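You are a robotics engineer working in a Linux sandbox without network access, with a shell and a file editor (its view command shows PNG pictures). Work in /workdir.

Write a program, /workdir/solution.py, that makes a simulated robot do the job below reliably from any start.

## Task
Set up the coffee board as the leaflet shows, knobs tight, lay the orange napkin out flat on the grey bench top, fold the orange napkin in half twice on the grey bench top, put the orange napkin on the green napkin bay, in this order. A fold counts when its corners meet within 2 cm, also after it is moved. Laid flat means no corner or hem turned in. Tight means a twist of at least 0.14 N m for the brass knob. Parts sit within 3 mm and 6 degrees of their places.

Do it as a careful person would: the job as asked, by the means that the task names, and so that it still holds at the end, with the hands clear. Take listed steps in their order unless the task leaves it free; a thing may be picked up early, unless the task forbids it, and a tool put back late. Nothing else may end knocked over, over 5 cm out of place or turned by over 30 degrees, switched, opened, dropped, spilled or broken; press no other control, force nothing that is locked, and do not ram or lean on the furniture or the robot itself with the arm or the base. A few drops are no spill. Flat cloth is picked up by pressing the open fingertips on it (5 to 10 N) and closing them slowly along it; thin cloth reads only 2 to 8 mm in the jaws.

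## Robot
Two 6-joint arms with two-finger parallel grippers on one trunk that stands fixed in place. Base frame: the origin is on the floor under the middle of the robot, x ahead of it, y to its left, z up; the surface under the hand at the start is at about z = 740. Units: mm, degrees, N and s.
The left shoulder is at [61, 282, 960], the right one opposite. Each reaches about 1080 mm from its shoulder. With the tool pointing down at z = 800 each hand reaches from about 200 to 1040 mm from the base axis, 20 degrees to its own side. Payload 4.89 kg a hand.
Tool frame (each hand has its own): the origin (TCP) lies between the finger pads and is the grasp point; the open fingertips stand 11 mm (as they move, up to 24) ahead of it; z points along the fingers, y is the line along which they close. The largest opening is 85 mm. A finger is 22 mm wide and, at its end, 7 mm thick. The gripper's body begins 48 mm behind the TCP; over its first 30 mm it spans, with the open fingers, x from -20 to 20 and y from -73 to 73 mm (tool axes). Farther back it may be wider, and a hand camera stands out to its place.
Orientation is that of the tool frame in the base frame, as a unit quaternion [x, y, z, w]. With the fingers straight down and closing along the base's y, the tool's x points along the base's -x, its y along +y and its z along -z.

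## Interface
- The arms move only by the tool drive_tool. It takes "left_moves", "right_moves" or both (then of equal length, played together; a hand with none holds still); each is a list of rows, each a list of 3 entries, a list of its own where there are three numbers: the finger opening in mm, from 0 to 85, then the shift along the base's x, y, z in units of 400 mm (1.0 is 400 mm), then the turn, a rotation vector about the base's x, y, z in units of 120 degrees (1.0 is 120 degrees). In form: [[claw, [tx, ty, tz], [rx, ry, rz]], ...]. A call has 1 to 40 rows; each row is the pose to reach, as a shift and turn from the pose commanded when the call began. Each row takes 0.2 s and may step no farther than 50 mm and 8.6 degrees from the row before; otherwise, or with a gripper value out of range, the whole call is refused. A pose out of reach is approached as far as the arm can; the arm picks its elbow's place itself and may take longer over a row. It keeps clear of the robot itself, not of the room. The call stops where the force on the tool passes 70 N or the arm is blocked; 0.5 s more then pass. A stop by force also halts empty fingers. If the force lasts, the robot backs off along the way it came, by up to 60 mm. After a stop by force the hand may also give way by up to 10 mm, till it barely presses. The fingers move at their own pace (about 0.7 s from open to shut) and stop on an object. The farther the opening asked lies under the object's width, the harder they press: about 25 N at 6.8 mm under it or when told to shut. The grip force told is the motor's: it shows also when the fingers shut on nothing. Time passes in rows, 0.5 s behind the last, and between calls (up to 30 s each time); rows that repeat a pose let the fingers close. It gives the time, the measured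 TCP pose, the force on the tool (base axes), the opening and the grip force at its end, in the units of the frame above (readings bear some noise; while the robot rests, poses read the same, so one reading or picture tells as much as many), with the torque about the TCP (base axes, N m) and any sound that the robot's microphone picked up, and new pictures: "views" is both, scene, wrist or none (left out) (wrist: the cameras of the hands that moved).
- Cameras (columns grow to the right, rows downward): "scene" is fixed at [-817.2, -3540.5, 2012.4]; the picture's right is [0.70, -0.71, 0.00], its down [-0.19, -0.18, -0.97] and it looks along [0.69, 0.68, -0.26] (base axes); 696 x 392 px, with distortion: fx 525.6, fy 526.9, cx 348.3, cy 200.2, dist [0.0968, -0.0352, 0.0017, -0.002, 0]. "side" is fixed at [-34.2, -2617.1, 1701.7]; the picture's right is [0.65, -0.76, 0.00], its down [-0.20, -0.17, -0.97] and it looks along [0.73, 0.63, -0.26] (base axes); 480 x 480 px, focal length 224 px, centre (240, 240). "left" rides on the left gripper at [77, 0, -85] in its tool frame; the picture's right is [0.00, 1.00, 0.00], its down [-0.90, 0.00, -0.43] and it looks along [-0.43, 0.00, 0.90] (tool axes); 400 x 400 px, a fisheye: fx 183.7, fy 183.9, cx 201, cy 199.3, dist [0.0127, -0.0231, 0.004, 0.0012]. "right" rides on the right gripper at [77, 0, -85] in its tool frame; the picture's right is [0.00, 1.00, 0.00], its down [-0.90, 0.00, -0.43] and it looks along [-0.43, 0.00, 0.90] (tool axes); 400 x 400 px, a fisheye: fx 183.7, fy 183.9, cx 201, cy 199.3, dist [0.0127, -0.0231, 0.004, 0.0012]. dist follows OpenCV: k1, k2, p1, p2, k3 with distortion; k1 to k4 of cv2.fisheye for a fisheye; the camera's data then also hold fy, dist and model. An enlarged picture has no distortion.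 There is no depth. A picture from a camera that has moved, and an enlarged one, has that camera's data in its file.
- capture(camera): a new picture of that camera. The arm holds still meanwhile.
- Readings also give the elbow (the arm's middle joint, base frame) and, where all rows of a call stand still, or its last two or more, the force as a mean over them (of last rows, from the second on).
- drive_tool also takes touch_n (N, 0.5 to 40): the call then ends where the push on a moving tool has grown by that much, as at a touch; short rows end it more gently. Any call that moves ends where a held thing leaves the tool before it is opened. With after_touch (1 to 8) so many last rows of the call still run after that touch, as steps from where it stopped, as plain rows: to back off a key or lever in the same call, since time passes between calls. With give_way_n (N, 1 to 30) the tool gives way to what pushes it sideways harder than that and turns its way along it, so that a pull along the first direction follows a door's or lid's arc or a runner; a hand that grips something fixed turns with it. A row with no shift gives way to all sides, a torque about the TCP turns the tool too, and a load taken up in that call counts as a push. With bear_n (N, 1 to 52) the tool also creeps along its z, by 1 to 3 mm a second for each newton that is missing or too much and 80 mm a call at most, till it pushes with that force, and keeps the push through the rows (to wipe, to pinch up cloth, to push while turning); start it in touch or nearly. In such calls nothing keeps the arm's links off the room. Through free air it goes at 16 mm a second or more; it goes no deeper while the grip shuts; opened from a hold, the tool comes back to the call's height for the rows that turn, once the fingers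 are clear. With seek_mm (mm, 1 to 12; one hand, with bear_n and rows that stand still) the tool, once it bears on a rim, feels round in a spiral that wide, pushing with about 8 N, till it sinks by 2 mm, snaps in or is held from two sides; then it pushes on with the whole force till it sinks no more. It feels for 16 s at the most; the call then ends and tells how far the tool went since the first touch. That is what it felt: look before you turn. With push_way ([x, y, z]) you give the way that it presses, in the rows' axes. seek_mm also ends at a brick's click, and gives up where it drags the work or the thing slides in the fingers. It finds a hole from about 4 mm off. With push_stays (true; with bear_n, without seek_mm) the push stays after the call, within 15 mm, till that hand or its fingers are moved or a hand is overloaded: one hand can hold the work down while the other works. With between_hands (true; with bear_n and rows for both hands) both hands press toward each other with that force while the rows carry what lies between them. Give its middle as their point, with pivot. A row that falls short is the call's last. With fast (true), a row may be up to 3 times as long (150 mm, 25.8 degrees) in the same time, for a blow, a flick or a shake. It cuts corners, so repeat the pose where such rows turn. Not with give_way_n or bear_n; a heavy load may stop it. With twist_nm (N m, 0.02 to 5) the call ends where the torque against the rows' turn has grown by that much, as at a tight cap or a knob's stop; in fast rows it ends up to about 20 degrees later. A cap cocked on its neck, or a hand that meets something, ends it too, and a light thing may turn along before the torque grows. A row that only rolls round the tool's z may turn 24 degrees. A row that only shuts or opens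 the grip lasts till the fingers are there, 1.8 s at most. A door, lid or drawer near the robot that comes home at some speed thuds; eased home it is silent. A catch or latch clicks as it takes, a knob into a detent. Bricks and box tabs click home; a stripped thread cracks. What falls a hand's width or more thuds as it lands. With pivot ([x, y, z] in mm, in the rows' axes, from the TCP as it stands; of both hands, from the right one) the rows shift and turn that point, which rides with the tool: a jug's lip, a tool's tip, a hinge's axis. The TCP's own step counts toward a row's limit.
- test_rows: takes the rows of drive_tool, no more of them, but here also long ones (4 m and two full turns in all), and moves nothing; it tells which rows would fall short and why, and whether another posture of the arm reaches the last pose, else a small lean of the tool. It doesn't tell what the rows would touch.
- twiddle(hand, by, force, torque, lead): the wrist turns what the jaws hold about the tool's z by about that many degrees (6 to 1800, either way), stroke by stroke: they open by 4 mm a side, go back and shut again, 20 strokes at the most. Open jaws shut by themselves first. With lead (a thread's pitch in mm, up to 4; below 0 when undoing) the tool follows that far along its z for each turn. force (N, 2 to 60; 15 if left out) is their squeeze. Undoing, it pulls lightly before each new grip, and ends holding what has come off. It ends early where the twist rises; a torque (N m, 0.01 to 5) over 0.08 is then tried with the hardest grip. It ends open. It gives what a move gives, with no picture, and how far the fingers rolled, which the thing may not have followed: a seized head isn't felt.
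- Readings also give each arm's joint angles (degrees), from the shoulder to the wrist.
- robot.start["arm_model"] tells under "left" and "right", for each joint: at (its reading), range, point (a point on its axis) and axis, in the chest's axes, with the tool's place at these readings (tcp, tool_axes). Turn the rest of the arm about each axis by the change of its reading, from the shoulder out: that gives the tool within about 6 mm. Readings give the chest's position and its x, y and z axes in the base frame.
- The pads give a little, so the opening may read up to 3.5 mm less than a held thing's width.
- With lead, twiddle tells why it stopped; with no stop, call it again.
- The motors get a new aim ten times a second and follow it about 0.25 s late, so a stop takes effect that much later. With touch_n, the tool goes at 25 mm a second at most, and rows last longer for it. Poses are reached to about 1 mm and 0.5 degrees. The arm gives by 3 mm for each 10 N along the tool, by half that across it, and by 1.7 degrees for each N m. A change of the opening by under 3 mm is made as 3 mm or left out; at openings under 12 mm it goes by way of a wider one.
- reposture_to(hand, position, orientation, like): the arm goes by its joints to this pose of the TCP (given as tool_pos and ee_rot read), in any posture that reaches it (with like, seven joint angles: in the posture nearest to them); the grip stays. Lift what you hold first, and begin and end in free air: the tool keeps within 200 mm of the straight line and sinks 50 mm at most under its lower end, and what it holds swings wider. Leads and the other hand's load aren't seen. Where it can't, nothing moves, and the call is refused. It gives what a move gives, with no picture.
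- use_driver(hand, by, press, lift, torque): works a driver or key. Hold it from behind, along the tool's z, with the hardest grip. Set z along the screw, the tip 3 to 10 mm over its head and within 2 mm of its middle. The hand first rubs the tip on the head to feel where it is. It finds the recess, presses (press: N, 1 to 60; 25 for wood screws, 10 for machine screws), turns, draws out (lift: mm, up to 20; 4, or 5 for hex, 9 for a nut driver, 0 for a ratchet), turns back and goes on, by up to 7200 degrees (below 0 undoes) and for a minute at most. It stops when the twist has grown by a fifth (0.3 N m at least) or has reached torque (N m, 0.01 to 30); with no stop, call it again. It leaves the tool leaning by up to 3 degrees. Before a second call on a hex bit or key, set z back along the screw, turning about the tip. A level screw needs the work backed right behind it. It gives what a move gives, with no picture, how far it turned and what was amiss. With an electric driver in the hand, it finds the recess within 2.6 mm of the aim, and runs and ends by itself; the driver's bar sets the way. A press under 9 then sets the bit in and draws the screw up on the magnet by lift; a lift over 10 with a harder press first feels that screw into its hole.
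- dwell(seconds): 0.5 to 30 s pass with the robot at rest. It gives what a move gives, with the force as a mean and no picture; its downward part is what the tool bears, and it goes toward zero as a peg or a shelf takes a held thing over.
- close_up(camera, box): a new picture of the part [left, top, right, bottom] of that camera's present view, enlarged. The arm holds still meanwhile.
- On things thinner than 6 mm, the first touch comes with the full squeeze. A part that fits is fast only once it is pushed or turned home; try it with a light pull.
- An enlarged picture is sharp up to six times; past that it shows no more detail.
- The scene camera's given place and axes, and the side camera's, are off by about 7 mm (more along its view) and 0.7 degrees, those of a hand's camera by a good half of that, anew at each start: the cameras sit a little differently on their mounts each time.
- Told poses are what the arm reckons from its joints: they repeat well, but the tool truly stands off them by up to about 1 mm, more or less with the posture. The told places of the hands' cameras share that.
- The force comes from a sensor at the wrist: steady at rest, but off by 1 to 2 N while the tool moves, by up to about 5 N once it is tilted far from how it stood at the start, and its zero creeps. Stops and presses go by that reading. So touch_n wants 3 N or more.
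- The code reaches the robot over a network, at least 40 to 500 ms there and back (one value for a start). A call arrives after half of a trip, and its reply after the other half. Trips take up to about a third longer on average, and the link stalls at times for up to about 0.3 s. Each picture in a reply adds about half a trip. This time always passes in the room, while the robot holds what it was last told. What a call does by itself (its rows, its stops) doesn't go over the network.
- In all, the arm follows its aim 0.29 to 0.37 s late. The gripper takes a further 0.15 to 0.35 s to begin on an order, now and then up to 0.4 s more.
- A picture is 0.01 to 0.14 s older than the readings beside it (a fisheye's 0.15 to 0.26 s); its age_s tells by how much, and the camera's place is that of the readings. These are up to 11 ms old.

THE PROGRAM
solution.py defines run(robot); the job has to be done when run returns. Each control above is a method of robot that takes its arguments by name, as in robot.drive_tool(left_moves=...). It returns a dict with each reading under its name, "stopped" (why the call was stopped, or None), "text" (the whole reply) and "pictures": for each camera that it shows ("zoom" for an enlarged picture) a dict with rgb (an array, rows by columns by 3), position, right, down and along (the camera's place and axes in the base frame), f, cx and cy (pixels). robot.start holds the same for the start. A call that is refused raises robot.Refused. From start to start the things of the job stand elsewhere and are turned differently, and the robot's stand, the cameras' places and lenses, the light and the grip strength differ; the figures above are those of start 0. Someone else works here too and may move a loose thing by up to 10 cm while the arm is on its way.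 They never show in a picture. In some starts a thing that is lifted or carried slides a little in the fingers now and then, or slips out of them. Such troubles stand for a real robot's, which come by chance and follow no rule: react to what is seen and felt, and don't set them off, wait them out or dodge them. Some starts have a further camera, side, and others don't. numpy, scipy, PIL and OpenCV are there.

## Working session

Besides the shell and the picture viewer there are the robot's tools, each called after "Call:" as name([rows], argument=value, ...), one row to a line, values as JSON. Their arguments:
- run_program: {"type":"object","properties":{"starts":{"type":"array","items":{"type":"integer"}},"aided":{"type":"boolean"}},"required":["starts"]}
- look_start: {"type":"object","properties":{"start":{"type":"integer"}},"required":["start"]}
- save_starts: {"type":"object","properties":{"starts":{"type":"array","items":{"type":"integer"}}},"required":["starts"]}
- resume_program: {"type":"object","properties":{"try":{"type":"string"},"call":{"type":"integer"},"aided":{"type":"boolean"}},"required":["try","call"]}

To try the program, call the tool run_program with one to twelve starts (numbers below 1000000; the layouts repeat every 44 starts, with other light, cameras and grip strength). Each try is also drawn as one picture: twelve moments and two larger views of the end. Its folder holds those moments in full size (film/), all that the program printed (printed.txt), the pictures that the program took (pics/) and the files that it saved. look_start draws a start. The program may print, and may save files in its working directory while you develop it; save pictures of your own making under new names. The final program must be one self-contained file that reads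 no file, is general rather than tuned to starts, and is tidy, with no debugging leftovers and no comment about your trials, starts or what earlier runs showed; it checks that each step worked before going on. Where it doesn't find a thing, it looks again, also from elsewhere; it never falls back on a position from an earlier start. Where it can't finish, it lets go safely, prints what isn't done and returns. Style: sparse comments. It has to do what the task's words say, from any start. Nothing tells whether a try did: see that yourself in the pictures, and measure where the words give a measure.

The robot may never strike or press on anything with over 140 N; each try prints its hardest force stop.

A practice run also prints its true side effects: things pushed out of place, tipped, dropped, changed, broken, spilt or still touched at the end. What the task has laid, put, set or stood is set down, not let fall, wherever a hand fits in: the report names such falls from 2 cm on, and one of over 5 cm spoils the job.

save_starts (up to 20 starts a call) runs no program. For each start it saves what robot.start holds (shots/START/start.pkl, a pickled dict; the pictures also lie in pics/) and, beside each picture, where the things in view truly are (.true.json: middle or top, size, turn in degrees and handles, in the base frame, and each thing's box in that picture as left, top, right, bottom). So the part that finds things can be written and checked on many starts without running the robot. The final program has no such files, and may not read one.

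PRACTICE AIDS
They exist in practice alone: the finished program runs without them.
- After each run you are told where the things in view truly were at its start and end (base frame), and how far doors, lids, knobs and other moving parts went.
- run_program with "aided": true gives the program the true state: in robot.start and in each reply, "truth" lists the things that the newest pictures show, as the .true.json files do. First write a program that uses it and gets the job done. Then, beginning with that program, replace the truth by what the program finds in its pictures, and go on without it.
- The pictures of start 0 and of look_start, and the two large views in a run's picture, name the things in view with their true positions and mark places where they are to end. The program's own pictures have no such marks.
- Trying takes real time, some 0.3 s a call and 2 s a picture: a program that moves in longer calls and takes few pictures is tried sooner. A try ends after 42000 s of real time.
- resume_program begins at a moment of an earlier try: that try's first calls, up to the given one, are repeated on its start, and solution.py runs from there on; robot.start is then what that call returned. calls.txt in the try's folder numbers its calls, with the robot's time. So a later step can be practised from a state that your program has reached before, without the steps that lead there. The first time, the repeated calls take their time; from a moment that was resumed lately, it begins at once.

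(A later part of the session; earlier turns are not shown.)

```bash
cd /workdir && cat src/h_cloth.py
```

```text
# ---------------------------------------------------------------- seeing cloth

SIDE = 272.0
QUARTERS = np.array([(-1, 1, 0), (1, 1, 0), (1, -1, 0), (-1, -1, 0)], float)  # near left, far left, far right, near right


def largest(mask):
    labels, count = ndimage.label(ndimage.binary_opening(mask))
    return ndimage.binary_fill_holes(labels == np.bincount(labels[labels > 0]).argmax()) if count else labels > 0


class Sheet:
    """The napkin as some pictures show it, laid out on the level that it lies on."""

    def __init__(self, scene, views, centre, reach=330, board=None):
        self.views, self.grid = views, Grid.around(centre, reach, 1.5)
        self.level = BENCH + (12 if board else 2)
        points = self.grid.points(self.level)
        ground = np.abs(board.place.local(points) - BAY)[..., :2].max(-1) < 88 if board else points[..., 0] > scene.front + 5
        seen = [scene.open_to(view, points, [board]) & ground for view in views]
        self.masks = [largest(known & (likeness(view.tones(points), "orange") > 0.9)) for view, known in zip(views, seen)]
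        self.mask = largest(np.any(self.masks, 0) & np.all([mask | ~known for mask, known in zip(self.masks, seen)], 0))
        self.share = self.mask.sum() * (self.grid.pitch / SIDE) ** 2
        if self.share < 0.04:
            raise Trouble("the napkin is not where it was")
        fringe = ndimage.binary_dilation(self.mask, iterations=2)
        self.overhangs, self.cut = (fringe & ~ground).sum() > 10, (fringe & ground & ~np.any(seen, 0)).sum() > 10
        self.depths = ndimage.distance_transform_edt(self.mask) * self.grid.pitch
        self.middle = at(points[self.mask].mean(0), BENCH)
        cells = max(cv2.findContours(self.mask.astype(np.uint8), cv2.RETR_EXTERNAL, cv2.CHAIN_APPROX_NONE)[0], key=len)[:, 0]
        line = self.grid.place(ndimage.gaussian_filter1d(cells[:, ::-1].astype(float), 1.0, 0, mode="wrap"), BENCH)
        run = np.cumsum(norm(line - np.roll(line, 1, 0)))
        line = np.column_stack([np.interp(np.arange(0, run[-1], 2.0), run, c, period=run[-1]) for c in line.T])
        self.outline = line if np.cross(line, np.roll(line, -1, 0))[:, 2].sum() > 0 else line[::-1]
        centre, size, angle = cv2.minAreaRect(line[:, :2].astype(np.float32))
        self.place = Place(at(centre, BENCH), wrap(angle, 90))
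        self.size = np.array(size[::-1] if round((angle - self.place.yaw) / 90) % 2 else size)

    def depth(self, points):
        """How far points lie inside the outline."""
        return self.grid.read(self.depths, np.reshape(points, (-1, 3)))

    def angles(self, span):
        """The outline's inner angle at each of its points, between its neighbours this far away."""
        ahead, behind = (np.roll(self.outline, by, 0) - self.outline for by in (-span // 2, span // 2))
        return (heading(behind.T) - heading(ahead.T)) % 360

    def tips(self):
        """Where on the outline it comes to a point, and at what angle."""
        angles = (self.angles(16) + self.angles(40)) / 2
        index = np.flatnonzero((angles < 150) & (angles <= ndimage.minimum_filter1d(angles, 25, mode="wrap")))
        return index, angles[index]

    def corner(self, guess, outward):
        """The farthest point of the cloth in that direction near the guess; two pictures give its height."""
        found = []
        for view, mask in zip(self.views, self.masks):
            points = self.grid.place(np.argwhere(mask), self.level)
            points = points[norm((points - guess)[:, :2]) < 50]
            if len(points):
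                far = points @ outward
                point = points[far > far.max() - 1.5].mean(0) + 0.7 * outward
                if view.shows(ring(point, 7, 8)).all():
                    found.append((point, (view.eye - point) / (view.eye[2] - self.level)))
        if not found:
            raise Trouble("a corner of the napkin is hidden")
        (a, up_a), (b, up_b) = found[0], found[-1]
        rise = np.clip((a - b) @ (up_b - up_a) / ((up_b - up_a) @ (up_b - up_a) + 1e-3), -1, 25)
        return (a + b + rise * (up_a + up_b)) / 2

    def corners(self):
        outwards = unit(self.place.rot.apply(QUARTERS))
        return np.array([self.corner(self.outline[(self.outline @ outward).argmax()], outward) for outward in outwards])

    def chamfers(self):
        """How far each corner falls short of the point where its two hems would meet."""
        shorts = []
        for outward in unit(self.place.rot.apply(QUARTERS)):
            line = np.roll(self.outline, -(self.outline @ outward).argmax(), 0)
            hems = line[9:24], line[-24:-9]
            normals = [np.cross(hem[-1] - hem[0], UP)[:2] for hem in hems]
            meeting = np.linalg.lstsq(normals, [normal @ hem.mean(0)[:2] for normal, hem in zip(normals, hems)], rcond=0.05)[0]
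            shorts.append((meeting - line[0, :2]) @ outward[:2])
        return np.array(shorts)

    def squareness(self):
        """The shortest side, and the bluntest corner's angle."""
        index = (self.outline @ self.place.rot.apply(QUARTERS).T).argmax(0)
        corners = self.outline[index]
        return norm(corners - np.roll(corners, 1, 0)).min(), self.angles(30)[index].max()


# ---------------------------------------------------------------- moving the hands on cloth

def fingertips(point, height=0.0, opening=0.0):
    """The TCP that puts the upright fingertips this high over a point of the bench."""
    return at(point, BENCH + height + tip(opening))


def bulk(hand, pos, turn, opening=0.0):
    """The hand, wrist and forearm as balls (x, y, z, radius)."""
    rot, half = frame(*turn), opening / 2
    balls = np.array([(0, 0, 10, 14 + half), (0, 0, -35, 36 + half), (0, 39 + half / 4, -62, 27), (0, -39 - half / 4, -62, 27),
                      (-35, 0, -100, 28), (45, 0, -100, 28), (80, 0, -100, 26), (0, 0, -150, 48), (0, 0, -hand.length, 64)], float)
    balls[:, :3] = rot.apply(balls[:, :3]) + pos
    joint = hand.posture(pos, rot)[3]
    back = unit(hand.base + 450 * UP - joint)
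    arm = [(*point, 62) for point in ((joint + balls[-1, :3]) / 2, joint, joint + 110 * back, joint + 220 * back)]
    return np.r_[balls, arm]


def hands_apart(poses, opening):
    """The gap between the two arms in these poses."""
    a, b = (bulk(hand, pos, turn, opening) for hand, (pos, turn) in poses.items())
    return (norm(a[:, None, :3] - b[:, :3]) - a[:, None, 3] - b[:, 3]).min()


def arm_room(scene, hand, pos, turn):
    """The gap between the wrist or forearm and the nearest thing."""
    balls = bulk(hand, pos, turn)[7:]
    return min((np.hypot(*np.maximum(thing.gaps(balls[:, :3]), 0)) - balls[:, 3:]).min() for thing in scene.things)


def move(stops, **options):
    """Takes one hand or both through their stops, and makes sure that they got there."""
    hand = next(iter(stops))
    reply = hand.bot.together(*map(stops.get, hand.bot.hands), **options) if len(stops) == 2 else hand.go(*stops[hand], **options)
    if not dropped(reply):
        guarded(reply)
    for hand, own in stops.items():
        goals = [stop[0] for stop in own if stop[0] is not None]
        if goals and norm(hand.pos - goals[-1]) > 12:
            log('SHORT', hand.name, hand.pos, goals[-1], hand.turn, hand.bot.now[hand.name + '_joint angles'], reply['text'][-300:])  #dev
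            raise Trouble(f"the {hand.name} hand did not get to its place")


def bring(scene, poses, opening):
    """Brings one hand or both to poses (position, turn); a hand with none makes way."""
    for hand in poses if len(poses) == 1 else ():
        if abs(hand.other.pos[1] - poses[hand][0][1]) < 400 or abs(hand.other.pos[1] - hand.pos[1]) < 250:
            park(scene, hand.other)
    move({hand: way_to(scene, hand, pos, turn, opening) for hand, (pos, turn) in poses.items()})


def look(scene, reach=240):
    """Finds the napkin on the bench, with one camera on either side above it."""
    spots = [(scene.front + 170, scene.one(BOARD).place.pos[1] + y) for y in (-400, -650, -150, 100)]
    for _ in range(8):
        centre = at(scene.napkin, BENCH)
        above = at(np.maximum(centre + [20, 0, 0], [scene.front + 100, -np.inf, 0]), 1040)
        bring(scene, {hand: (within_reach(hand, above + [0, 150 * hand.side, 0], (0, 0)), (0, 0)) for hand in scene.bot.hands}, 85)
        try:
            sheet = Sheet(scene, [close_up(hand, ring(centre, reach)) for hand in scene.bot.hands], centre, reach + 90)
            scene.napkin = sheet.middle
            if not sheet.cut or reach > 300:
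                return sheet
        except Trouble:
            if reach > 300:
                scene.napkin, spots = spots[0], spots[1:] + spots[:1]
        reach = min(reach + 110, 320)
    raise Lost("the napkin is not to be found on the bench")


def touch_down(scene, pins, opening, height=50, level=0.0):
    """Stands the fingertips just over the cloth; pins gives each hand its point and yaw."""
    bring(scene, {hand: (fingertips(point, level + height), (yaw, 0)) for hand, (point, yaw) in pins.items()}, opening)
    move({hand: [(fingertips(point, level + 3, opening),), (None,)] for hand, (point, _) in pins.items()}, step=20)


def bear(paths, force):
    """Presses down along paths of (opening, level shift, turn)."""
    for hand, rows in paths.items():
        hand.claw, hand.turn[0] = float(rows[-1][0]), hand.turn[0] + rows[-1][2]
    moves = {hand.name + "_moves": [[float(claw), list(at(shift, 0) / 400), [0, 0, turn / 120]] for claw, shift, turn in rows]
             for hand, rows in paths.items()}
    guarded(hand.bot.call("drive_tool", **moves, bear_n=force))


def lift_off(hands, height=60):
    move({hand: [(hand.pos + 14 * UP,), (hand.pos + height * UP,)] for hand in hands}, step=15)


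def ramp(count):
    """Shares of a move in so many steps, with a rest before and after."""
    count = int(np.clip(np.ceil(count), 1, 35))
    return np.r_[0, 0, 0, np.arange(1, count + 1) / count, 1, 1]


def slide(scene, sheet, centre, goal, turn=0.0, hand=None):
    """Presses on the napkin and takes it along: its point centre goes to the goal, and it turns about it."""
    centre, goal = at(centre, BENCH), at(goal, BENCH)
    count = int(norm(goal - centre) / 330) + 1
    best = (-np.inf,)
    spots = sheet.grid.points(BENCH)[::5, ::5][sheet.mask[::5, ::5]]
    ends = goal + spin(turn).apply(spots - centre)
    lead = (spots - sheet.middle) @ (goal - centre) / (norm(goal - centre) + 3 * abs(turn) + 1e-6)
    for yaw in np.arange(-75, 91, 15.0):
        firm = np.min([sheet.depth(spots + by * way(yaw + 90)) for by in (-44, 44)], 0)
        merit = 4 * np.minimum(firm, 24) + 0.3 * lead - 0.2 * norm(spots - sheet.middle) - abs(yaw + turn / 2) / 30
        merit -= 5 * np.maximum(scene.front + 22 + 44 * abs(way(yaw + turn)[1]) - ends[:, 0], 0)
        best = max(best, (merit.max(), yaw, merit.argmax()))
    _, yaw, k = best
    ways = [(spots[k], yaw), (ends[k], yaw + turn)]
    hand = hand or max(scene.bot.hands, key=lambda hand: min(hand.posture(fingertips(p), frame(y))[0] for p, y in ways))
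    touch_down(scene, {hand: ways[0]}, 80, 75)
    for part in range(count):
        shares = (part + ramp(max(norm(ends[k] - spots[k]) / 10, abs(turn) / 6) / count)) / count
        path = [centre + (goal - centre) * s + spin(turn * s).apply(spots[k] - centre) for s in shares]
        bear({hand: [(80, point - path[0], turn * (s - shares[0])) for point, s in zip(path, shares)]}, 4)
    lift_off([hand])
    scene.napkin, scene.hems = goal + spin(turn).apply(sheet.middle - centre), scene.hems + turn


def pull(scene, paths, turns):
    """Both hands press on the napkin and take two of its points along their paths, turning as they go."""
    hands = scene.bot.hands
    touch_down(scene, {hand: (path[0], -turns[-1] / 2) for hand, path in zip(hands, paths)}, 16)
    bear({hand: [(16, point - path[0], turn) for point, turn in zip(path, turns)] for hand, path in zip(hands, paths)}, 5)
    log('  pull', turns[-1], [hand.force for hand in hands])  #dev
    lift_off(hands)


def wipe_hem(scene, sheet):
    """Slides the near hem over the bench's edge and back, which unrolls whatever is tucked under it."""
    hand, centre = scene.bot.right, sheet.place.pos
    for lead, goal in ((-25, scene.front + sheet.size[0] / 2 - 65), (sheet.size[0] / 2 - 55, workplace(scene)[0])):
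        shift = np.array([goal - centre[0], 0, 0])
        touch_down(scene, {hand: (centre + [lead, 0, 0], 0)}, 80)
        bear({hand: [(80, s * shift, 0) for s in ramp(norm(shift) / 11)]}, 4)
        lift_off([hand])
        scene.napkin = centre = centre + shift


def has_cloth(hand):
    return hand.claw == 0 and 0.7 < hand.width < 14


def check_cloth(hands):
    if not all(map(has_cloth, hands)):
        raise Trouble("the napkin slipped out of the fingers")


def pinch(scene, nips, opening, level=0.0):
    """Gathers the cloth under the fingertips; where there is room the inner finger stays, so as not to pull against the other hand."""
    inward = {hand: way(yaw - 90 * hand.side) for hand, (_, yaw) in nips.items()}
    creep = (len(nips) - 1) / 2
    while creep > 0 and hands_apart({hand: (fingertips(point + creep * opening * inward[hand]), (yaw, 0))
                                     for hand, (point, yaw) in nips.items()}, 0) < 0:
        creep -= 0.0625
    touch_down(scene, nips, opening, level=level)
    claws = [opening] * 5 + list(range(opening - 4, 2, -4)) + [0] * 4
    bear({hand: [(claw, inward[hand] * (opening - claw) * creep, 0) for claw in claws] for hand in nips}, 7)
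    move({hand: [(hand.pos + 14 * UP,), (None,)] for hand in nips}, step=7)
    log('  pinch', opening, creep, [(hand.name, hand.width, hand.force[1]) for hand in nips])  #dev


def tauten(bot, most):
    """Draws the hands apart until the cloth between them is tight; tells how far they went in all."""
    across, before = unit(at(bot.left.pos - bot.right.pos, 0)), norm(bot.left.pos - bot.right.pos)
    steps = np.linspace(0, most / 2, int(np.clip(most / 4, 2, 40)) + 1)[1:]
    bot.call("drive_tool", **{hand.name + "_moves": [[0, list(across * hand.side * step / 400), [0, 0, 0]] for step in steps]
                              for hand in bot.hands}, touch_n=3)
    log('  taut', before, norm(bot.left.pos - bot.right.pos), [(hand.width, hand.force[1]) for hand in bot.hands])  #dev
    return norm(bot.left.pos - bot.right.pos) - before


def carry(bot, stops, step=35.0):
    """Moves the cloth between the upright hands through stops (x, y, fingertip height), turning it to face ahead."""
    across, middle = at(bot.left.pos - bot.right.pos, 0), (bot.left.pos + bot.right.pos) / 2
    now, paths = np.r_[middle - fingertips((0, 0)), heading(across) - 90], {hand: [] for hand in bot.hands}
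    first = now[3]
    for stop in stops:
        goal = np.r_[stop, 0]
        for state in np.linspace(now, goal, int(abs(now[3]) / 12) + 2)[1:]:
            for hand in bot.hands:
                point = at(state, 0) + hand.side * norm(across) / 2 * way(state[3] + 90)
                paths[hand].append((fingertips(point, state[2]), (hand.turn[0] + state[3] - first, 0)))
        now = goal
    move({hand: path + [(None,)] for hand, path in paths.items()}, step=step)


def slip_out(hand, opened):
    """Opens the fingers to this stop, and draws them lengthwise from under the cloth."""
    move({hand: [opened] + [(None,)] * 3})
    move({hand: [(hand.pos - hand.rot.apply(50 * UP),)]}, step=12)


def stand_up(hands):
    move({hand: [(at(hand.pos, max(hand.pos[2], 900)),), (at(hand.pos, max(hand.pos[2], 960)), (0, 0, 0))] for hand in hands})


# ---------------------------------------------------------------- gripping cloth by its faces

def sidelong(hand, point, height, flip=0.0, opening=0.0):
    """The stop that puts the lower pad's tip there, the hand lying along the bench's edge; flip 1 turns it over."""
    across = np.interp(point[1] * hand.side, (-190, -90), (1, 0))  # reaching across, the wrist nears the bench and its stop
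    turn = (-hand.side * (76 + 28 * flip), 54 - 5 * across, -hand.side * (90 + (165 - 12 * across) * flip))
    below = frame(*turn[:2]).apply([opening / 2, 0, tip(opening)])
    return at(point, BENCH + height) - below, turn, opening


def scoop(scene, corners, depth):
    """Takes corners that hang over the bench's front edge between the pads; tells where the pads' tips are."""
    tips = {hand: np.array([scene.front - 13, corner[1] - hand.side * depth, BENCH]) for hand, corner in corners.items()}
    clear = {hand: point + [0, hand.side * (depth + 25), 0] for hand, point in tips.items()}
    halfway = {hand: (at(point + [20, 45 * hand.side, 0], 900), (-41 * hand.side, 25, -45 * hand.side)) for hand, point in clear.items()}
    bring(scene, halfway, 78)
    move({hand: [sidelong(hand, point, 50, 0, 78), (None,)] for hand, point in clear.items()}, step=40)
    move({hand: [sidelong(hand, clear[hand], -44, 0, 78), sidelong(hand, point, -44, 0, 78), (None,)]
          for hand, point in tips.items()}, step=15)
    move({hand: [sidelong(hand, point, 0, 0, 78), (None,)] +
          [sidelong(hand, point, 2, 0, opening) for opening in (64, 50, 37, 24, 12, 0, 0, 0, 0)]
          for hand, point in tips.items()}, step=8)
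    log('  scoop', [(hand.width, hand.force) for hand in tips])  #dev
    if not all(map(has_cloth, tips)):
        move({hand: [sidelong(hand, point, 0, 0, 78)] * 4 + [sidelong(hand, point, -30, 0, 78)] for hand, point in tips.items()}, step=15)
        raise Trouble("a corner of the napkin missed the pads")
    return tips
```

```bash
cd /workdir && cat src/g_board.py
```

```text
# ---------------------------------------------------------------- handling rigid parts

def clearing(kind):
    """The opening with which the fingers pass the thing."""
    return min(85.0, kind.width + 14)


def holds(hand, kind):
    return hand.claw < kind.width and abs(hand.width - kind.width + 1.0) < 3.5


def tool(hand):
    return Place(hand.pos, hand.rot)


def grip_point(scene, kind, place, turn):
    inset = min(15.0, (kind.height - kind.depth) / 2)
    pos = place.world((kind.depth + inset) * UP) - frame(*turn).apply((tip(kind.width) - inset) * UP)
    lean, floor = np.radians(abs(turn[1])), BENCH + 1.5
    if place.lean > 12 and kind.width > 30 and lean < 0.1 and scene.one(BOARD).gaps(pos)[0].min() < kind.width / 2 + 22:
        floor = BENCH + 16.8  # it has rolled up to the board, and one finger must stay above that
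    if place.lean > 12 and scene.one(BOARD).gaps(pos)[0].min() < 0:
        floor = BENCH + (9.5 if scene.one(BOARD).gaps(pos)[0][:4].min() > kind.width / 2 + 22 else 16.8)
    return at(pos, max(pos[2], floor + tip(kind.width) * np.cos(lean) + 11 * np.sin(lean)))


def grips(scene, hand, thing, place, tilts=(0,), spare=12):
    """The ways in which the hand can hold the thing at this place, as (cost, side, turn, tilt against its axis)."""
    kind, ways = thing.kind, []
    facing = place.yaw if kind.period or place.lean < 1 else heading(place.axis)
    for side, flip, tilt in itertools.product(kind.sides or range(0, 180, 15), (0, 180), tilts):
        yaw = wrap(facing + side + flip)
        turn, askew = (yaw, wrap(tilt + place.tilt(yaw))), abs(place.axis @ way(yaw + 90))
        pos = grip_point(scene, kind, place, turn)
        if askew < (0.4 if kind.width < 60 else 0.1) and abs(turn[1]) < 53 and hand.reaches(pos, turn, spare) and hand.reaches(pos + 70 * UP, turn, 1):
            cost = scene.crowding(body(hand, pos, turn, clearing(kind)), [thing])
            cost += sum(norm(wrap(np.subtract(turn, miss))) < 12 for miss in thing.missed if place is thing.place)
            if cost < np.inf:
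                ways.append((cost + abs(turn[1]) / 150 + (yaw / 600) ** 2 + 20 * askew ** 2, side + flip, turn, tilt))
    return ways


def pairing(kind, takes, puts):
    """The cheapest way to take and put with one grip, as (cost, turn to take, turn to put)."""
    pairs = [(take[0] + put[0], take[2], put[2]) for take in takes for put in puts
             if take[3] == put[3] and (not kind.period or abs(wrap(take[1] - put[1], kind.period)) < 1)]
    return min(pairs, default=(np.inf,))


def free_spots(scene, thing, hand, yaw):
    """Bare spots of the bench where the hand could stand the thing, the near and roomy first."""
    spots = Grid((scene.front + 50, -300), (900, 760), 20).points(BENCH).reshape(-1, 3)
    room = scene.room_for(thing, spots, yaw)
    order = np.argsort(norm(spots - thing.place.pos) / 25 - np.minimum(room, 50))
    return [spots[k] for k in order if room[k] > 6 and hand.reaches(spots[k] + 100 * UP, (0, 0), 30)]


def cheapest(options):
    best = min(options, key=lambda option: option[0], default=[np.inf])
    return best[1:] if best[0] < np.inf else None


def route(scene, thing, goal):
    """The grips, hand and place for the next leg; a thing beyond one hand's reach goes by a free spot on the bench."""
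    kind, hands, tilts = thing.kind, scene.bot.hands, (0, 15, -15, 30, -30, 42, -42)
    puts = {hand: grips(scene, hand, thing, goal, spare=25) for hand in hands}
    options = [(*pairing(kind, grips(scene, hand, thing, thing.place), puts[hand]), hand, goal) for hand in hands]
    for hand in hands if min(option[0] for option in options) > 1.6 else ():
        takes = grips(scene, hand, thing, thing.place, tilts)
        leaning, tried = {take[3] for take in sorted(takes)[:8]}, []
        if takes and kind is not KNOB:
            cost, *turns = pairing(kind, takes, grips(scene, hand, thing, goal, tilts[1:5], 25))
            options.append((cost + 1.0, *turns, hand, goal))
        for spot in free_spots(scene, thing, hand, goal.yaw) if takes else ():
            rest = Place(spot, goal.yaw)
            if len(tried) < 5 and all(norm(spot - other) > 35 for other in tried):
                onward = min(pairing(kind, grips(scene, last, thing, rest, spare=25), puts[last])[0] for last in hands)
                if onward < np.inf:
                    cost, *turns = pairing(kind, takes, grips(scene, hand, thing, rest, leaning))
                    options.append((cost + onward + (2.5 if kind is POST else 0.6), *turns, hand, rest))
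                    tried.append(spot)
    return cheapest(options)


def righting(scene, thing, goal):
    """The grips, hand and place that stand a fallen thing up, or else lay it where that can be done."""
    kind, options = thing.kind, []
    standing, lying = (np.outer((1, -1), tilts).ravel() for tilts in ((15, 30, 38, 45, 52), (70, 90, 110, 133)))
    for hand in scene.bot.hands:
        takes, spots = grips(scene, hand, thing, thing.place, [0, *standing, *lying]), []
        for spot in free_spots(scene, thing, hand, goal.yaw) if takes else ():
            spots += [spot] * (len(spots) < 6 and all(norm(spot - other) > 70 for other in spots))
        rests = [(0, Place(spot, goal.yaw)) for spot in spots] + [(-2, goal)] * (kind is POST)
        for spot, yaw, lean in itertools.product(spots, (90, -90), kind.upright.leans[1:2]):
            rest = Place(spot, yaw) * resting(kind, lean)
            if scene.room(kind.hull(rest), [thing]).min() > 5:
                rests += [(3 + min(grips(scene, hand, thing, rest, standing), default=[np.inf])[0], rest)]
        for extra, rest in rests:
            cost, *turns = pairing(kind, takes, grips(scene, hand, thing, rest, {take[3] for take in takes}, 25))
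            options.append((cost + extra + norm(rest.pos - thing.place.pos) / 1500, *turns, hand, rest))
    return cheapest(options)


def lower(hand, goal, turn, step=5.0, touch=5.0):
    """Down to the goal, ending early at a touch; tells how much of the way is left."""
    if dropped(hand.go((goal, turn), step=step, touch_n=touch)):
        raise Trouble("the held thing slipped out")
    return hand.pos[2] - goal[2]


def take(scene, hand, thing, turn):
    """Looks at the thing from just above, grips and lifts it; False where it has to be planned anew."""
    kind = thing.kind
    pos, rise = grip_point(scene, kind, thing.place, turn), kind.height - kind.depth + 32
    travel(scene, hand, pos + rise * UP, turn, 85)
    place = pinpoint(hand, kind, thing.place, 8, True)
    if place is None:
        refind(scene, thing)
        return False
    log(' seen', kind.name, place.pos, 'moved', place.pos - thing.place.pos, versus(scene.bot, kind.name, place))  #dev
    turned = wrap(place.yaw - thing.place.yaw) if kind.period else 0.0
    moved, thing.place = norm(place.pos - thing.place.pos), place
    if moved > 4 or abs(turned) > 8:
        return False
    turn = (turn[0] + turned, turn[1])
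    pos = grip_point(scene, kind, place, turn)
    guarded(hand.go((pos + (rise - 22) * UP, turn, clearing(kind)), (None,), (None,)))
    if lower(hand, pos, turn) < 2.5:
        hand.grip(max(kind.width - 8, 0))
    log(' gripped', kind.name, hand.width, hand.pos - pos, hand.force, scene.bot.now[hand.name + '_grasp_force'])  #dev
    if not holds(hand, kind):
        thing.missed.append(turn)
        withdraw(hand, kind)
        return False
    thing.held = tool(hand).inverse() * place
    axis = thing.held.rot.apply(UP)
    thing.held = Place(thing.held.pos * [1, 0, 1], Rot.from_rotvec(np.cross(axis, axis * [1, 0, 1])) * thing.held.rot)
    thing.gripped = thing.held
    guarded(hand.go((hand.pos + 28 * UP,), step=10))
    return True


def withdraw(hand, kind):
    hand.grip(clearing(kind))
    guarded(hand.go((hand.pos + (kind.height - kind.depth + 32) * UP,), (None, None, 85), (None,), (None,), step=20))


def check_hold(hand, thing):
    """Measures how the thing sits in the fingers now, for it may have slid down in them."""
    kind, first, last = thing.kind, tool(hand) * thing.gripped, tool(hand) * thing.held
    if not holds(hand, kind):
        raise Trouble(f"the {kind.name} slipped out")
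    view = close_up(hand, np.r_[kind.hull(last, 6), kind.hull(last) - 12 * UP, kind.hull(last) + 4 * UP])
    starts = [Place(first.pos - by * UP, first.rot) for by in range(-9 * (kind is POST), 19, 3)] + [last]
    slack, axes = [0.7, 0.5, 1.2, 1, 1.2, 3 * (kind is MUG)], tool(hand)
    if kind is LID:
        # Held by its short knob, it tips between the pads where its plug meets the rim.
        slack, axes = [0.15, 0.3, 1.2, 0.3, 2.5, 0], tool(hand) * Place((tip(kind.width) - 5) * UP)
        starts += [axes * Place(np.zeros(3), Rot.from_euler("y", by, degrees=True)) * axes.inverse() * last for by in (-9, -5, 5, 9)]
    places = [fit(kind.edges, start, [view], slack, (2, 1.2, 0.7, 0.5), axes) for start in starts]
    thing.place = max(places, key=lambda place: support(kind.edges, place, view) - norm(place.pos - last.pos) / 200)
    keep('held_' + kind.name.replace(' ', '_'), view, (thing.place.pos, thing.place.rot.as_quat()))  #dev
    log(' held', kind.name, hand.width, 'change', thing.place.pos - first.pos, (thing.place.rot * first.rot.inv()).as_rotvec(degrees=True), support(kind.edges, thing.place, view), versus(hand.bot, kind.name, thing.place))  #dev
    thing.held = tool(hand).inverse() * thing.place


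def aim(thing, goal, yaw):
    """The tool pose, near this yaw, that brings the held thing level onto the goal."""
    axis = thing.held.rot.apply(UP)
    tilt = wrap(np.degrees(np.arctan2(-axis[0], -axis[2])) + goal.tilt(yaw))
    if thing.kind.period:
        yaw += wrap(goal.yaw - Place(np.zeros(3), frame(yaw, tilt) * thing.held.rot).yaw, thing.kind.period)
    return goal.pos - frame(yaw, tilt).apply(thing.held.pos), (yaw, tilt)


def hover(scene, hand, thing, goal, yaw, height):
    pos, turn = aim(thing, goal, yaw)
    travel(scene, hand, pos + height * UP, turn, load=thing)
    check_hold(hand, thing)


def descend(hand, thing, goal, entry):
    """Lets the held thing down until it bears; tells how far above the goal it then stands."""
    pos, turn = aim(thing, goal, hand.turn[0])
    level = max(hand.pos[2] + 3, pos[2] + entry + 3)
    guarded(hand.go((at(hand.pos, level),), (at(pos, level), turn), (None,)))
    if level < pos[2] + entry + 6 or lower(hand, pos + (entry + 4) * UP, turn) < 2:
        for _ in range(3):
            if entry and norm((hand.pos - pos)[:2]) > 0.25:
                hand.shift(at(pos - hand.pos, 0), 2)
        lower(hand, pos - 5 * UP, turn, 0.8 if entry in range(1, 20) else 1.5, 3.5)
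    if hand.pos[2] - pos[2] > entry + 2 or thing.kind is LID:
        check_hold(hand, thing)
    thing.place = tool(hand) * thing.held
    log(' down', thing.kind.name, thing.place.pos - goal.pos, hand.force, versus(hand.bot, thing.kind.name, thing.place))  #dev
    return thing.place.pos[2] - goal.pos[2]


def hemmed_in(hand):
    """Whether the held thing meets a wall on either side, as it does in its socket."""
    across, forces = hand.rot.apply([0, 1, 0]), []
    hand.shift(3 * UP, 2)
    for by in (2, -4, 2):
        hand.shift(by * across, 3)
        hand.shift([0, 0, 0], 2)
        forces.append(hand.force @ across)
    hand.shift(-2 * UP, 2)
    log(' hemmed', np.array(forces))  #dev
    return abs(forces[1] - forces[0]) > 2


def set_down(scene, hand, thing, rest, yaw):
    """Stands the held thing on a bare spot of the bench."""
    for _ in range(4):
        hover(scene, hand, thing, rest, yaw, 40)
        scene.note_cloth(picture(hand))
        if scene.room_for(thing, rest.pos, rest.yaw) > 0:
            if descend(hand, thing, rest, 0) < 3:
                if rest.lean < 1:
                    thing.kind, thing.place = thing.kind.upright, Place(at(thing.place.pos, BENCH), thing.place.yaw)
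                return withdraw(hand, thing.kind)
            scene.cloth = np.r_[scene.cloth, [rest.pos]]
        rest, yaw = next_spot(scene, hand, thing), hand.turn[0]
    raise Lost(f"there is no bare spot for the {thing.kind.name}")


def next_spot(scene, hand, thing):
    for spot in free_spots(scene, thing, hand, thing.place.yaw):
        rest = Place(spot, thing.place.yaw)
        pos, turn = aim(thing, rest, hand.turn[0])
        if hand.reaches(pos, turn) and scene.crowding(body(hand, pos, turn, clearing(thing.kind)), [thing]) < 1:
            return rest
    raise Lost(f"there is no bare spot for the {thing.kind.name}")


def check_board(scene, hand):
    """Where the board lies as seen from the hand's present pose."""
    board = scene.one(BOARD)
    view = close_up(hand, board.place.world(dots((-15, 200), (-105, 105), 16)))
    place = fit(BOARD.edges, board.place, [view], doubt(BOARD, 2, 1, 1, 0.2), (5, 3, 2, 1.2, 0.8, 0.5))
    keep('board', view, (place.pos, place.rot.as_quat()))  #dev
    log(' board', place.pos - board.place.pos, place.yaw - board.place.yaw, place.lean, support(BOARD.edges, place, view))  #dev
    if support(BOARD.edges, place, view) < 0.35:
        return None
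    place = Place(at(place.pos, BENCH), place.yaw)
    if norm(place.pos - board.place.pos) > 1.5:
        scene.move_board(place)
    return place


def offset_of(hand, edges, place):
    """How far a part that is to take another stands off its place on the board."""
    points = place.world(np.concatenate([edge(place.local(hand.pos)) for edge in edges])[:, 0])
    view = close_up(hand, points[:, None] + ring(np.zeros(3), 12, 4))
    starts = [Place(place.pos + shift, place.rot) for shift in (np.zeros(3), *ring(np.zeros(3), 1.8, 6))]
    found = max((fit(edges, start, [view], [1.5, 1.5, 0, 0, 0, 0], (1.5, 1, 0.7, 0.5)) for start in starts),
                key=lambda found: support(edges, found, view) - norm(found.pos - place.pos) / 40)
    keep('guide', view, (found.pos, found.rot.as_quat()))  #dev
    log(' guide', found.pos - place.pos, support(edges, found, view))  #dev
    return (found.pos - place.pos) * (support(edges, found, view) > 0.5)


def insert(scene, hand, thing, seat, yaw, entry, guide):
    """Carries the held thing over its seat and feels for the way in; tells whether it went home."""
    kind = thing.kind
    pecks = sorted(dots(range(-3, 4), range(-2, 3), 0), key=lambda peck: np.hypot(peck[0], 1.6 * peck[1]))
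    for attempt in range(4):
        hover(scene, hand, thing, scene.one(BOARD).place * seat, yaw, entry + 32)
        board, yaw = check_board(scene, hand), hand.turn[0]
        if board is None:
            return False
        goal = board * seat
        if guide is not None:
            goal.pos += offset_of(hand, STUD if guide.kind is POST else guide.kind.edges, board * guide.seat)
        for peck in [pecks[max(attempt - 1, 0)]] if kind is KNOB else pecks[:11 + 8 * attempt]:
            nudge = spin(yaw).apply(peck) * (0.8 if kind is POST else 1.3)
            left = descend(hand, thing, Place(goal.pos + nudge, goal.rot), entry)
            if kind is LID and thing.place.lean > 3.5:
                continue
            if left < np.clip(entry / 2 - 1.5, 2, 10) and (kind is not POST or hemmed_in(hand)):
                log(' in', kind.name, attempt, peck)  #dev
                return True
            if not entry / 2 < left < entry + 3:
                break
        if kind is KNOB:
            # It may have caught the thread, and would then pull the post out.
            guarded(hand.go((None, (yaw + 60, hand.turn[1]))))
        if abs(hand.turn[1]) > 35:
            break
    return False


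def screw_down(hand):
    """Turns a knob that sits on its stud until it is tight."""
    for _ in range(7):
        reply = hand.bot.call("twiddle", hand=hand.name, by=1800, force=20, torque=0.2, lead=1.0)
        hand.claw, hand.turn[0] = hand.width, heading(hand.rot.apply([-1, 0, 0]))
        log(' twiddle', reply['stopped'], reply.get('fingers rolled'), hand.pos, reply.get('sound'))  #dev
        said = reply["stopped"] or ""
        twist = re.search(r"about (\d+\.\d+) N m", said)
        if "torque asked for" in said or twist and float(twist[1]) > 0.165:
            return
        if "nothing" in said:
            raise Trouble("the knob came off its stud")
    print("Not confirmed: one knob did not reach the full twist.")


def sits_right(scene, hand, thing, goal):
    """Looks at a part that has been let go, if need be from two more sides."""
    kind = thing.kind
    thing.place = goal
    for swing in (0, 70, -140):
        if swing:
            turn = (hand.turn[0] + swing, 0)
            travel(scene, hand, within_reach(hand, goal.pos + (kind.height + 70) * UP, turn), turn, 85)
        place = pinpoint(hand, kind, goal, 5, True)
        if place is not None:
            log(' after', kind.name, place.pos - goal.pos, wrap(place.yaw - goal.yaw, kind.period or 1), versus(scene.bot, kind.name, goal))  #dev
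            thing.place = place
            if norm(place.pos - goal.pos) < 2.6 and abs(wrap(place.yaw - goal.yaw, kind.period or 1)) < 5 and place.lean < 4:
                return True
            if place.lean > 7:
                break
    return False


def relocate(scene, thing, rests):
    """Stands a thing on the handiest of these places."""
    kind, tilts = thing.kind.upright, (0, 15, 30)
    for _ in range(6):
        takes = {hand: grips(scene, hand, thing, thing.place, tilts) for hand in scene.bot.hands}
        plan = cheapest([(*pairing(kind, takes[hand], grips(scene, hand, thing, rest, tilts)), hand, rest)
                         for hand in scene.bot.hands for rest in rests])
        if plan is None:
            break
        taking, putting, hand, rest = plan
        try:
            park(scene, hand.other)
            if take(scene, hand, thing, taking):
                thing.home = thing.home or thing.place
                set_down(scene, hand, thing, rest, putting[0])
                thing.place = pinpoint(hand, kind, thing.place, 8, True) or thing.place
                log('relocated', kind.name, thing.place.pos, thing.place.yaw, 'for', rest.pos, rest.yaw, 'from', thing.home.pos, thing.home.yaw)  #dev
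                if norm(thing.place.pos - rest.pos) < 15:
                    return
        except Trouble as trouble:
            log(' trouble', trouble)  #dev
            make_safe(scene, hand, thing)
    raise Lost(f"the {kind.name} could not be moved")


def make_room(scene, thing):
    """Stands the nearest loose part farther off, so that the fingers can get at the thing."""
    hull, fast = thing.kind.hull(thing.place), [BOARD, LEAFLET, POST] + [HOLDER] * (thing.kind is POST)
    loose = [other for other in scene.things if other is not thing and other.seat is None
             and other.kind not in fast and other.gaps(hull)[0].min() < 50]
    if not loose:
        raise Lost(f"neither hand can get at the {thing.kind.name}")
    other = min(loose, key=lambda other: other.gaps(hull)[0].min() - other.kind.height / 4)
    spots = free_spots(scene, other, scene.bot.hands[int(other.place.pos[1] < 60)], other.place.yaw)
    log('make room', other.kind.name)  #dev
    relocate(scene, other, [Place(spot, other.place.yaw) for spot in spots if norm(spot - hull).min() > 110][:12:3])


def install(scene, thing, seat, entry, guide=None, final=None):
    """Brings one part to its seat on the board; entry is how deep it goes in, guide the part that takes it."""
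    kind, hand, upset = thing.kind.upright, scene.bot.left, False
    for _ in range(14):
        try:
            if upset:
                make_safe(scene, hand, thing)
            goal, upset = scene.one(BOARD).place * seat, False
            plan = (righting if thing.kind is not kind or thing.place.lean > 12 else route)(scene, thing, goal)
            if plan is None:
                make_room(scene, thing)
                continue
            taking, putting, hand, rest = plan
            log('route', kind.name, hand.name, np.array(taking), np.array(putting), 'relay' if rest is not goal else '', rest.pos, round(rest.lean))  #dev
            park(scene, hand.other)
            if not take(scene, hand, thing, taking):
                continue
            if rest is not goal:
                set_down(scene, hand, thing, rest, putting[0])
            elif not insert(scene, hand, thing, seat, putting[0], entry, guide):
                set_down(scene, hand, thing, next_spot(scene, hand, thing), hand.turn[0])
                recheck_board(scene, hand)
            else:
                if kind is KNOB:
                    screw_down(hand)
                withdraw(hand, kind)
                board = check_board(scene, hand) or scene.one(BOARD).place
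                if sits_right(scene, hand, thing, board * (final or seat)) or kind is KNOB:
                    thing.seat = final or seat
                    return
        except Trouble as trouble:
            log(' trouble', trouble, hand.width, hand.pos, [x for x in true(scene.bot, {v: k for k, v in _NM.items()}[kind.name])])  #dev
            upset = True
    raise Lost(f"the {kind.name} could not be put in its place")


def make_safe(scene, hand, thing):
    """After a mishap: stands down what the hand still holds, and gets the hand clear."""
    hand.turn[0] = heading(hand.rot.apply([0, 1, 0])) - 90
    if thing.held is not None and holds(hand, thing.kind):
        thing.place = tool(hand) * thing.held
        set_down(scene, hand, thing, next_spot(scene, hand, thing), hand.turn[0])
    else:
        back = at(thing.place.pos - hand.pos, 0)
        astray = hand.claw < thing.kind.width and norm(back) > 25
        withdraw(hand, thing.kind)
        if astray:
            thing.place = Place(at(hand.pos + unit(back) * min(norm(back) / 2, 120), BENCH))
            refind(scene, thing)


def recheck_board(scene, hand):
    """Finds the board anew, and moves its parts along with it."""
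    board = scene.one(BOARD)
    look_over(scene, hand, board.place.pos - [60, 0, 0])
    chart = Chart(picture(hand), Grid.around(board.place.pos, 380, 2.0))
    _, guess = chart.search(BOARD, Grid.around(board.place.pos, 120, 3.0), yaws=board.place.yaw + np.arange(-12, 13, 3.0))[0]
    view = close_up(hand, np.r_[BOARD.hull(guess, 15), BOARD.hull(board.place)])
    places = [fit(BOARD.edges, start, [view], doubt(BOARD, 6), (7, 5, 3, 2, 1.2, 0.8)) for start in (guess, board.place)]
    place = max(places, key=lambda place: support(BOARD.edges, place, view))
    log(' recheck', guess.pos - board.place.pos, place.pos - board.place.pos, place.yaw - board.place.yaw, support(BOARD.edges, place, view))  #dev
    if support(BOARD.edges, place, view) > 0.4:
        scene.move_board(place)


def set_up_board(scene):
    """The leaflet's steps: posts, mug, bridge, knobs, dripper, filter, the three pots, the lid."""
    def seat(xy, z):
        return Place(at(xy, z))

    posts = sorted(scene.all(POST), key=lambda post: -post.place.pos[1])
    for post, socket in zip(posts, SOCKETS):
        install(scene, post, seat(socket, 8), 19)
    install(scene, scene.one(MUG), seat(WELLS["mug"], 8), 8)
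    install(scene, scene.one(BRIDGE), seat(WELLS["mug"], 118), 20)
    for knob, post, socket in zip(scene.all(KNOB), posts, SOCKETS):
        install(scene, knob, seat(socket, 134.4), 4, post, seat(socket, 128))
    install(scene, scene.one(DRIPPER), seat(WELLS["mug"], 116.5), 12, scene.one(BRIDGE))
    install(scene, scene.one(FILTER), seat(WELLS["mug"], 136), 42)
    for kind in (SUGAR, MILK, GLASS):
        install(scene, scene.one(kind), seat(WELLS[kind.name], 8), 8)
    install(scene, scene.one(LID), seat(WELLS["sugar pot"], 41.7), 7, scene.one(SUGAR))
```

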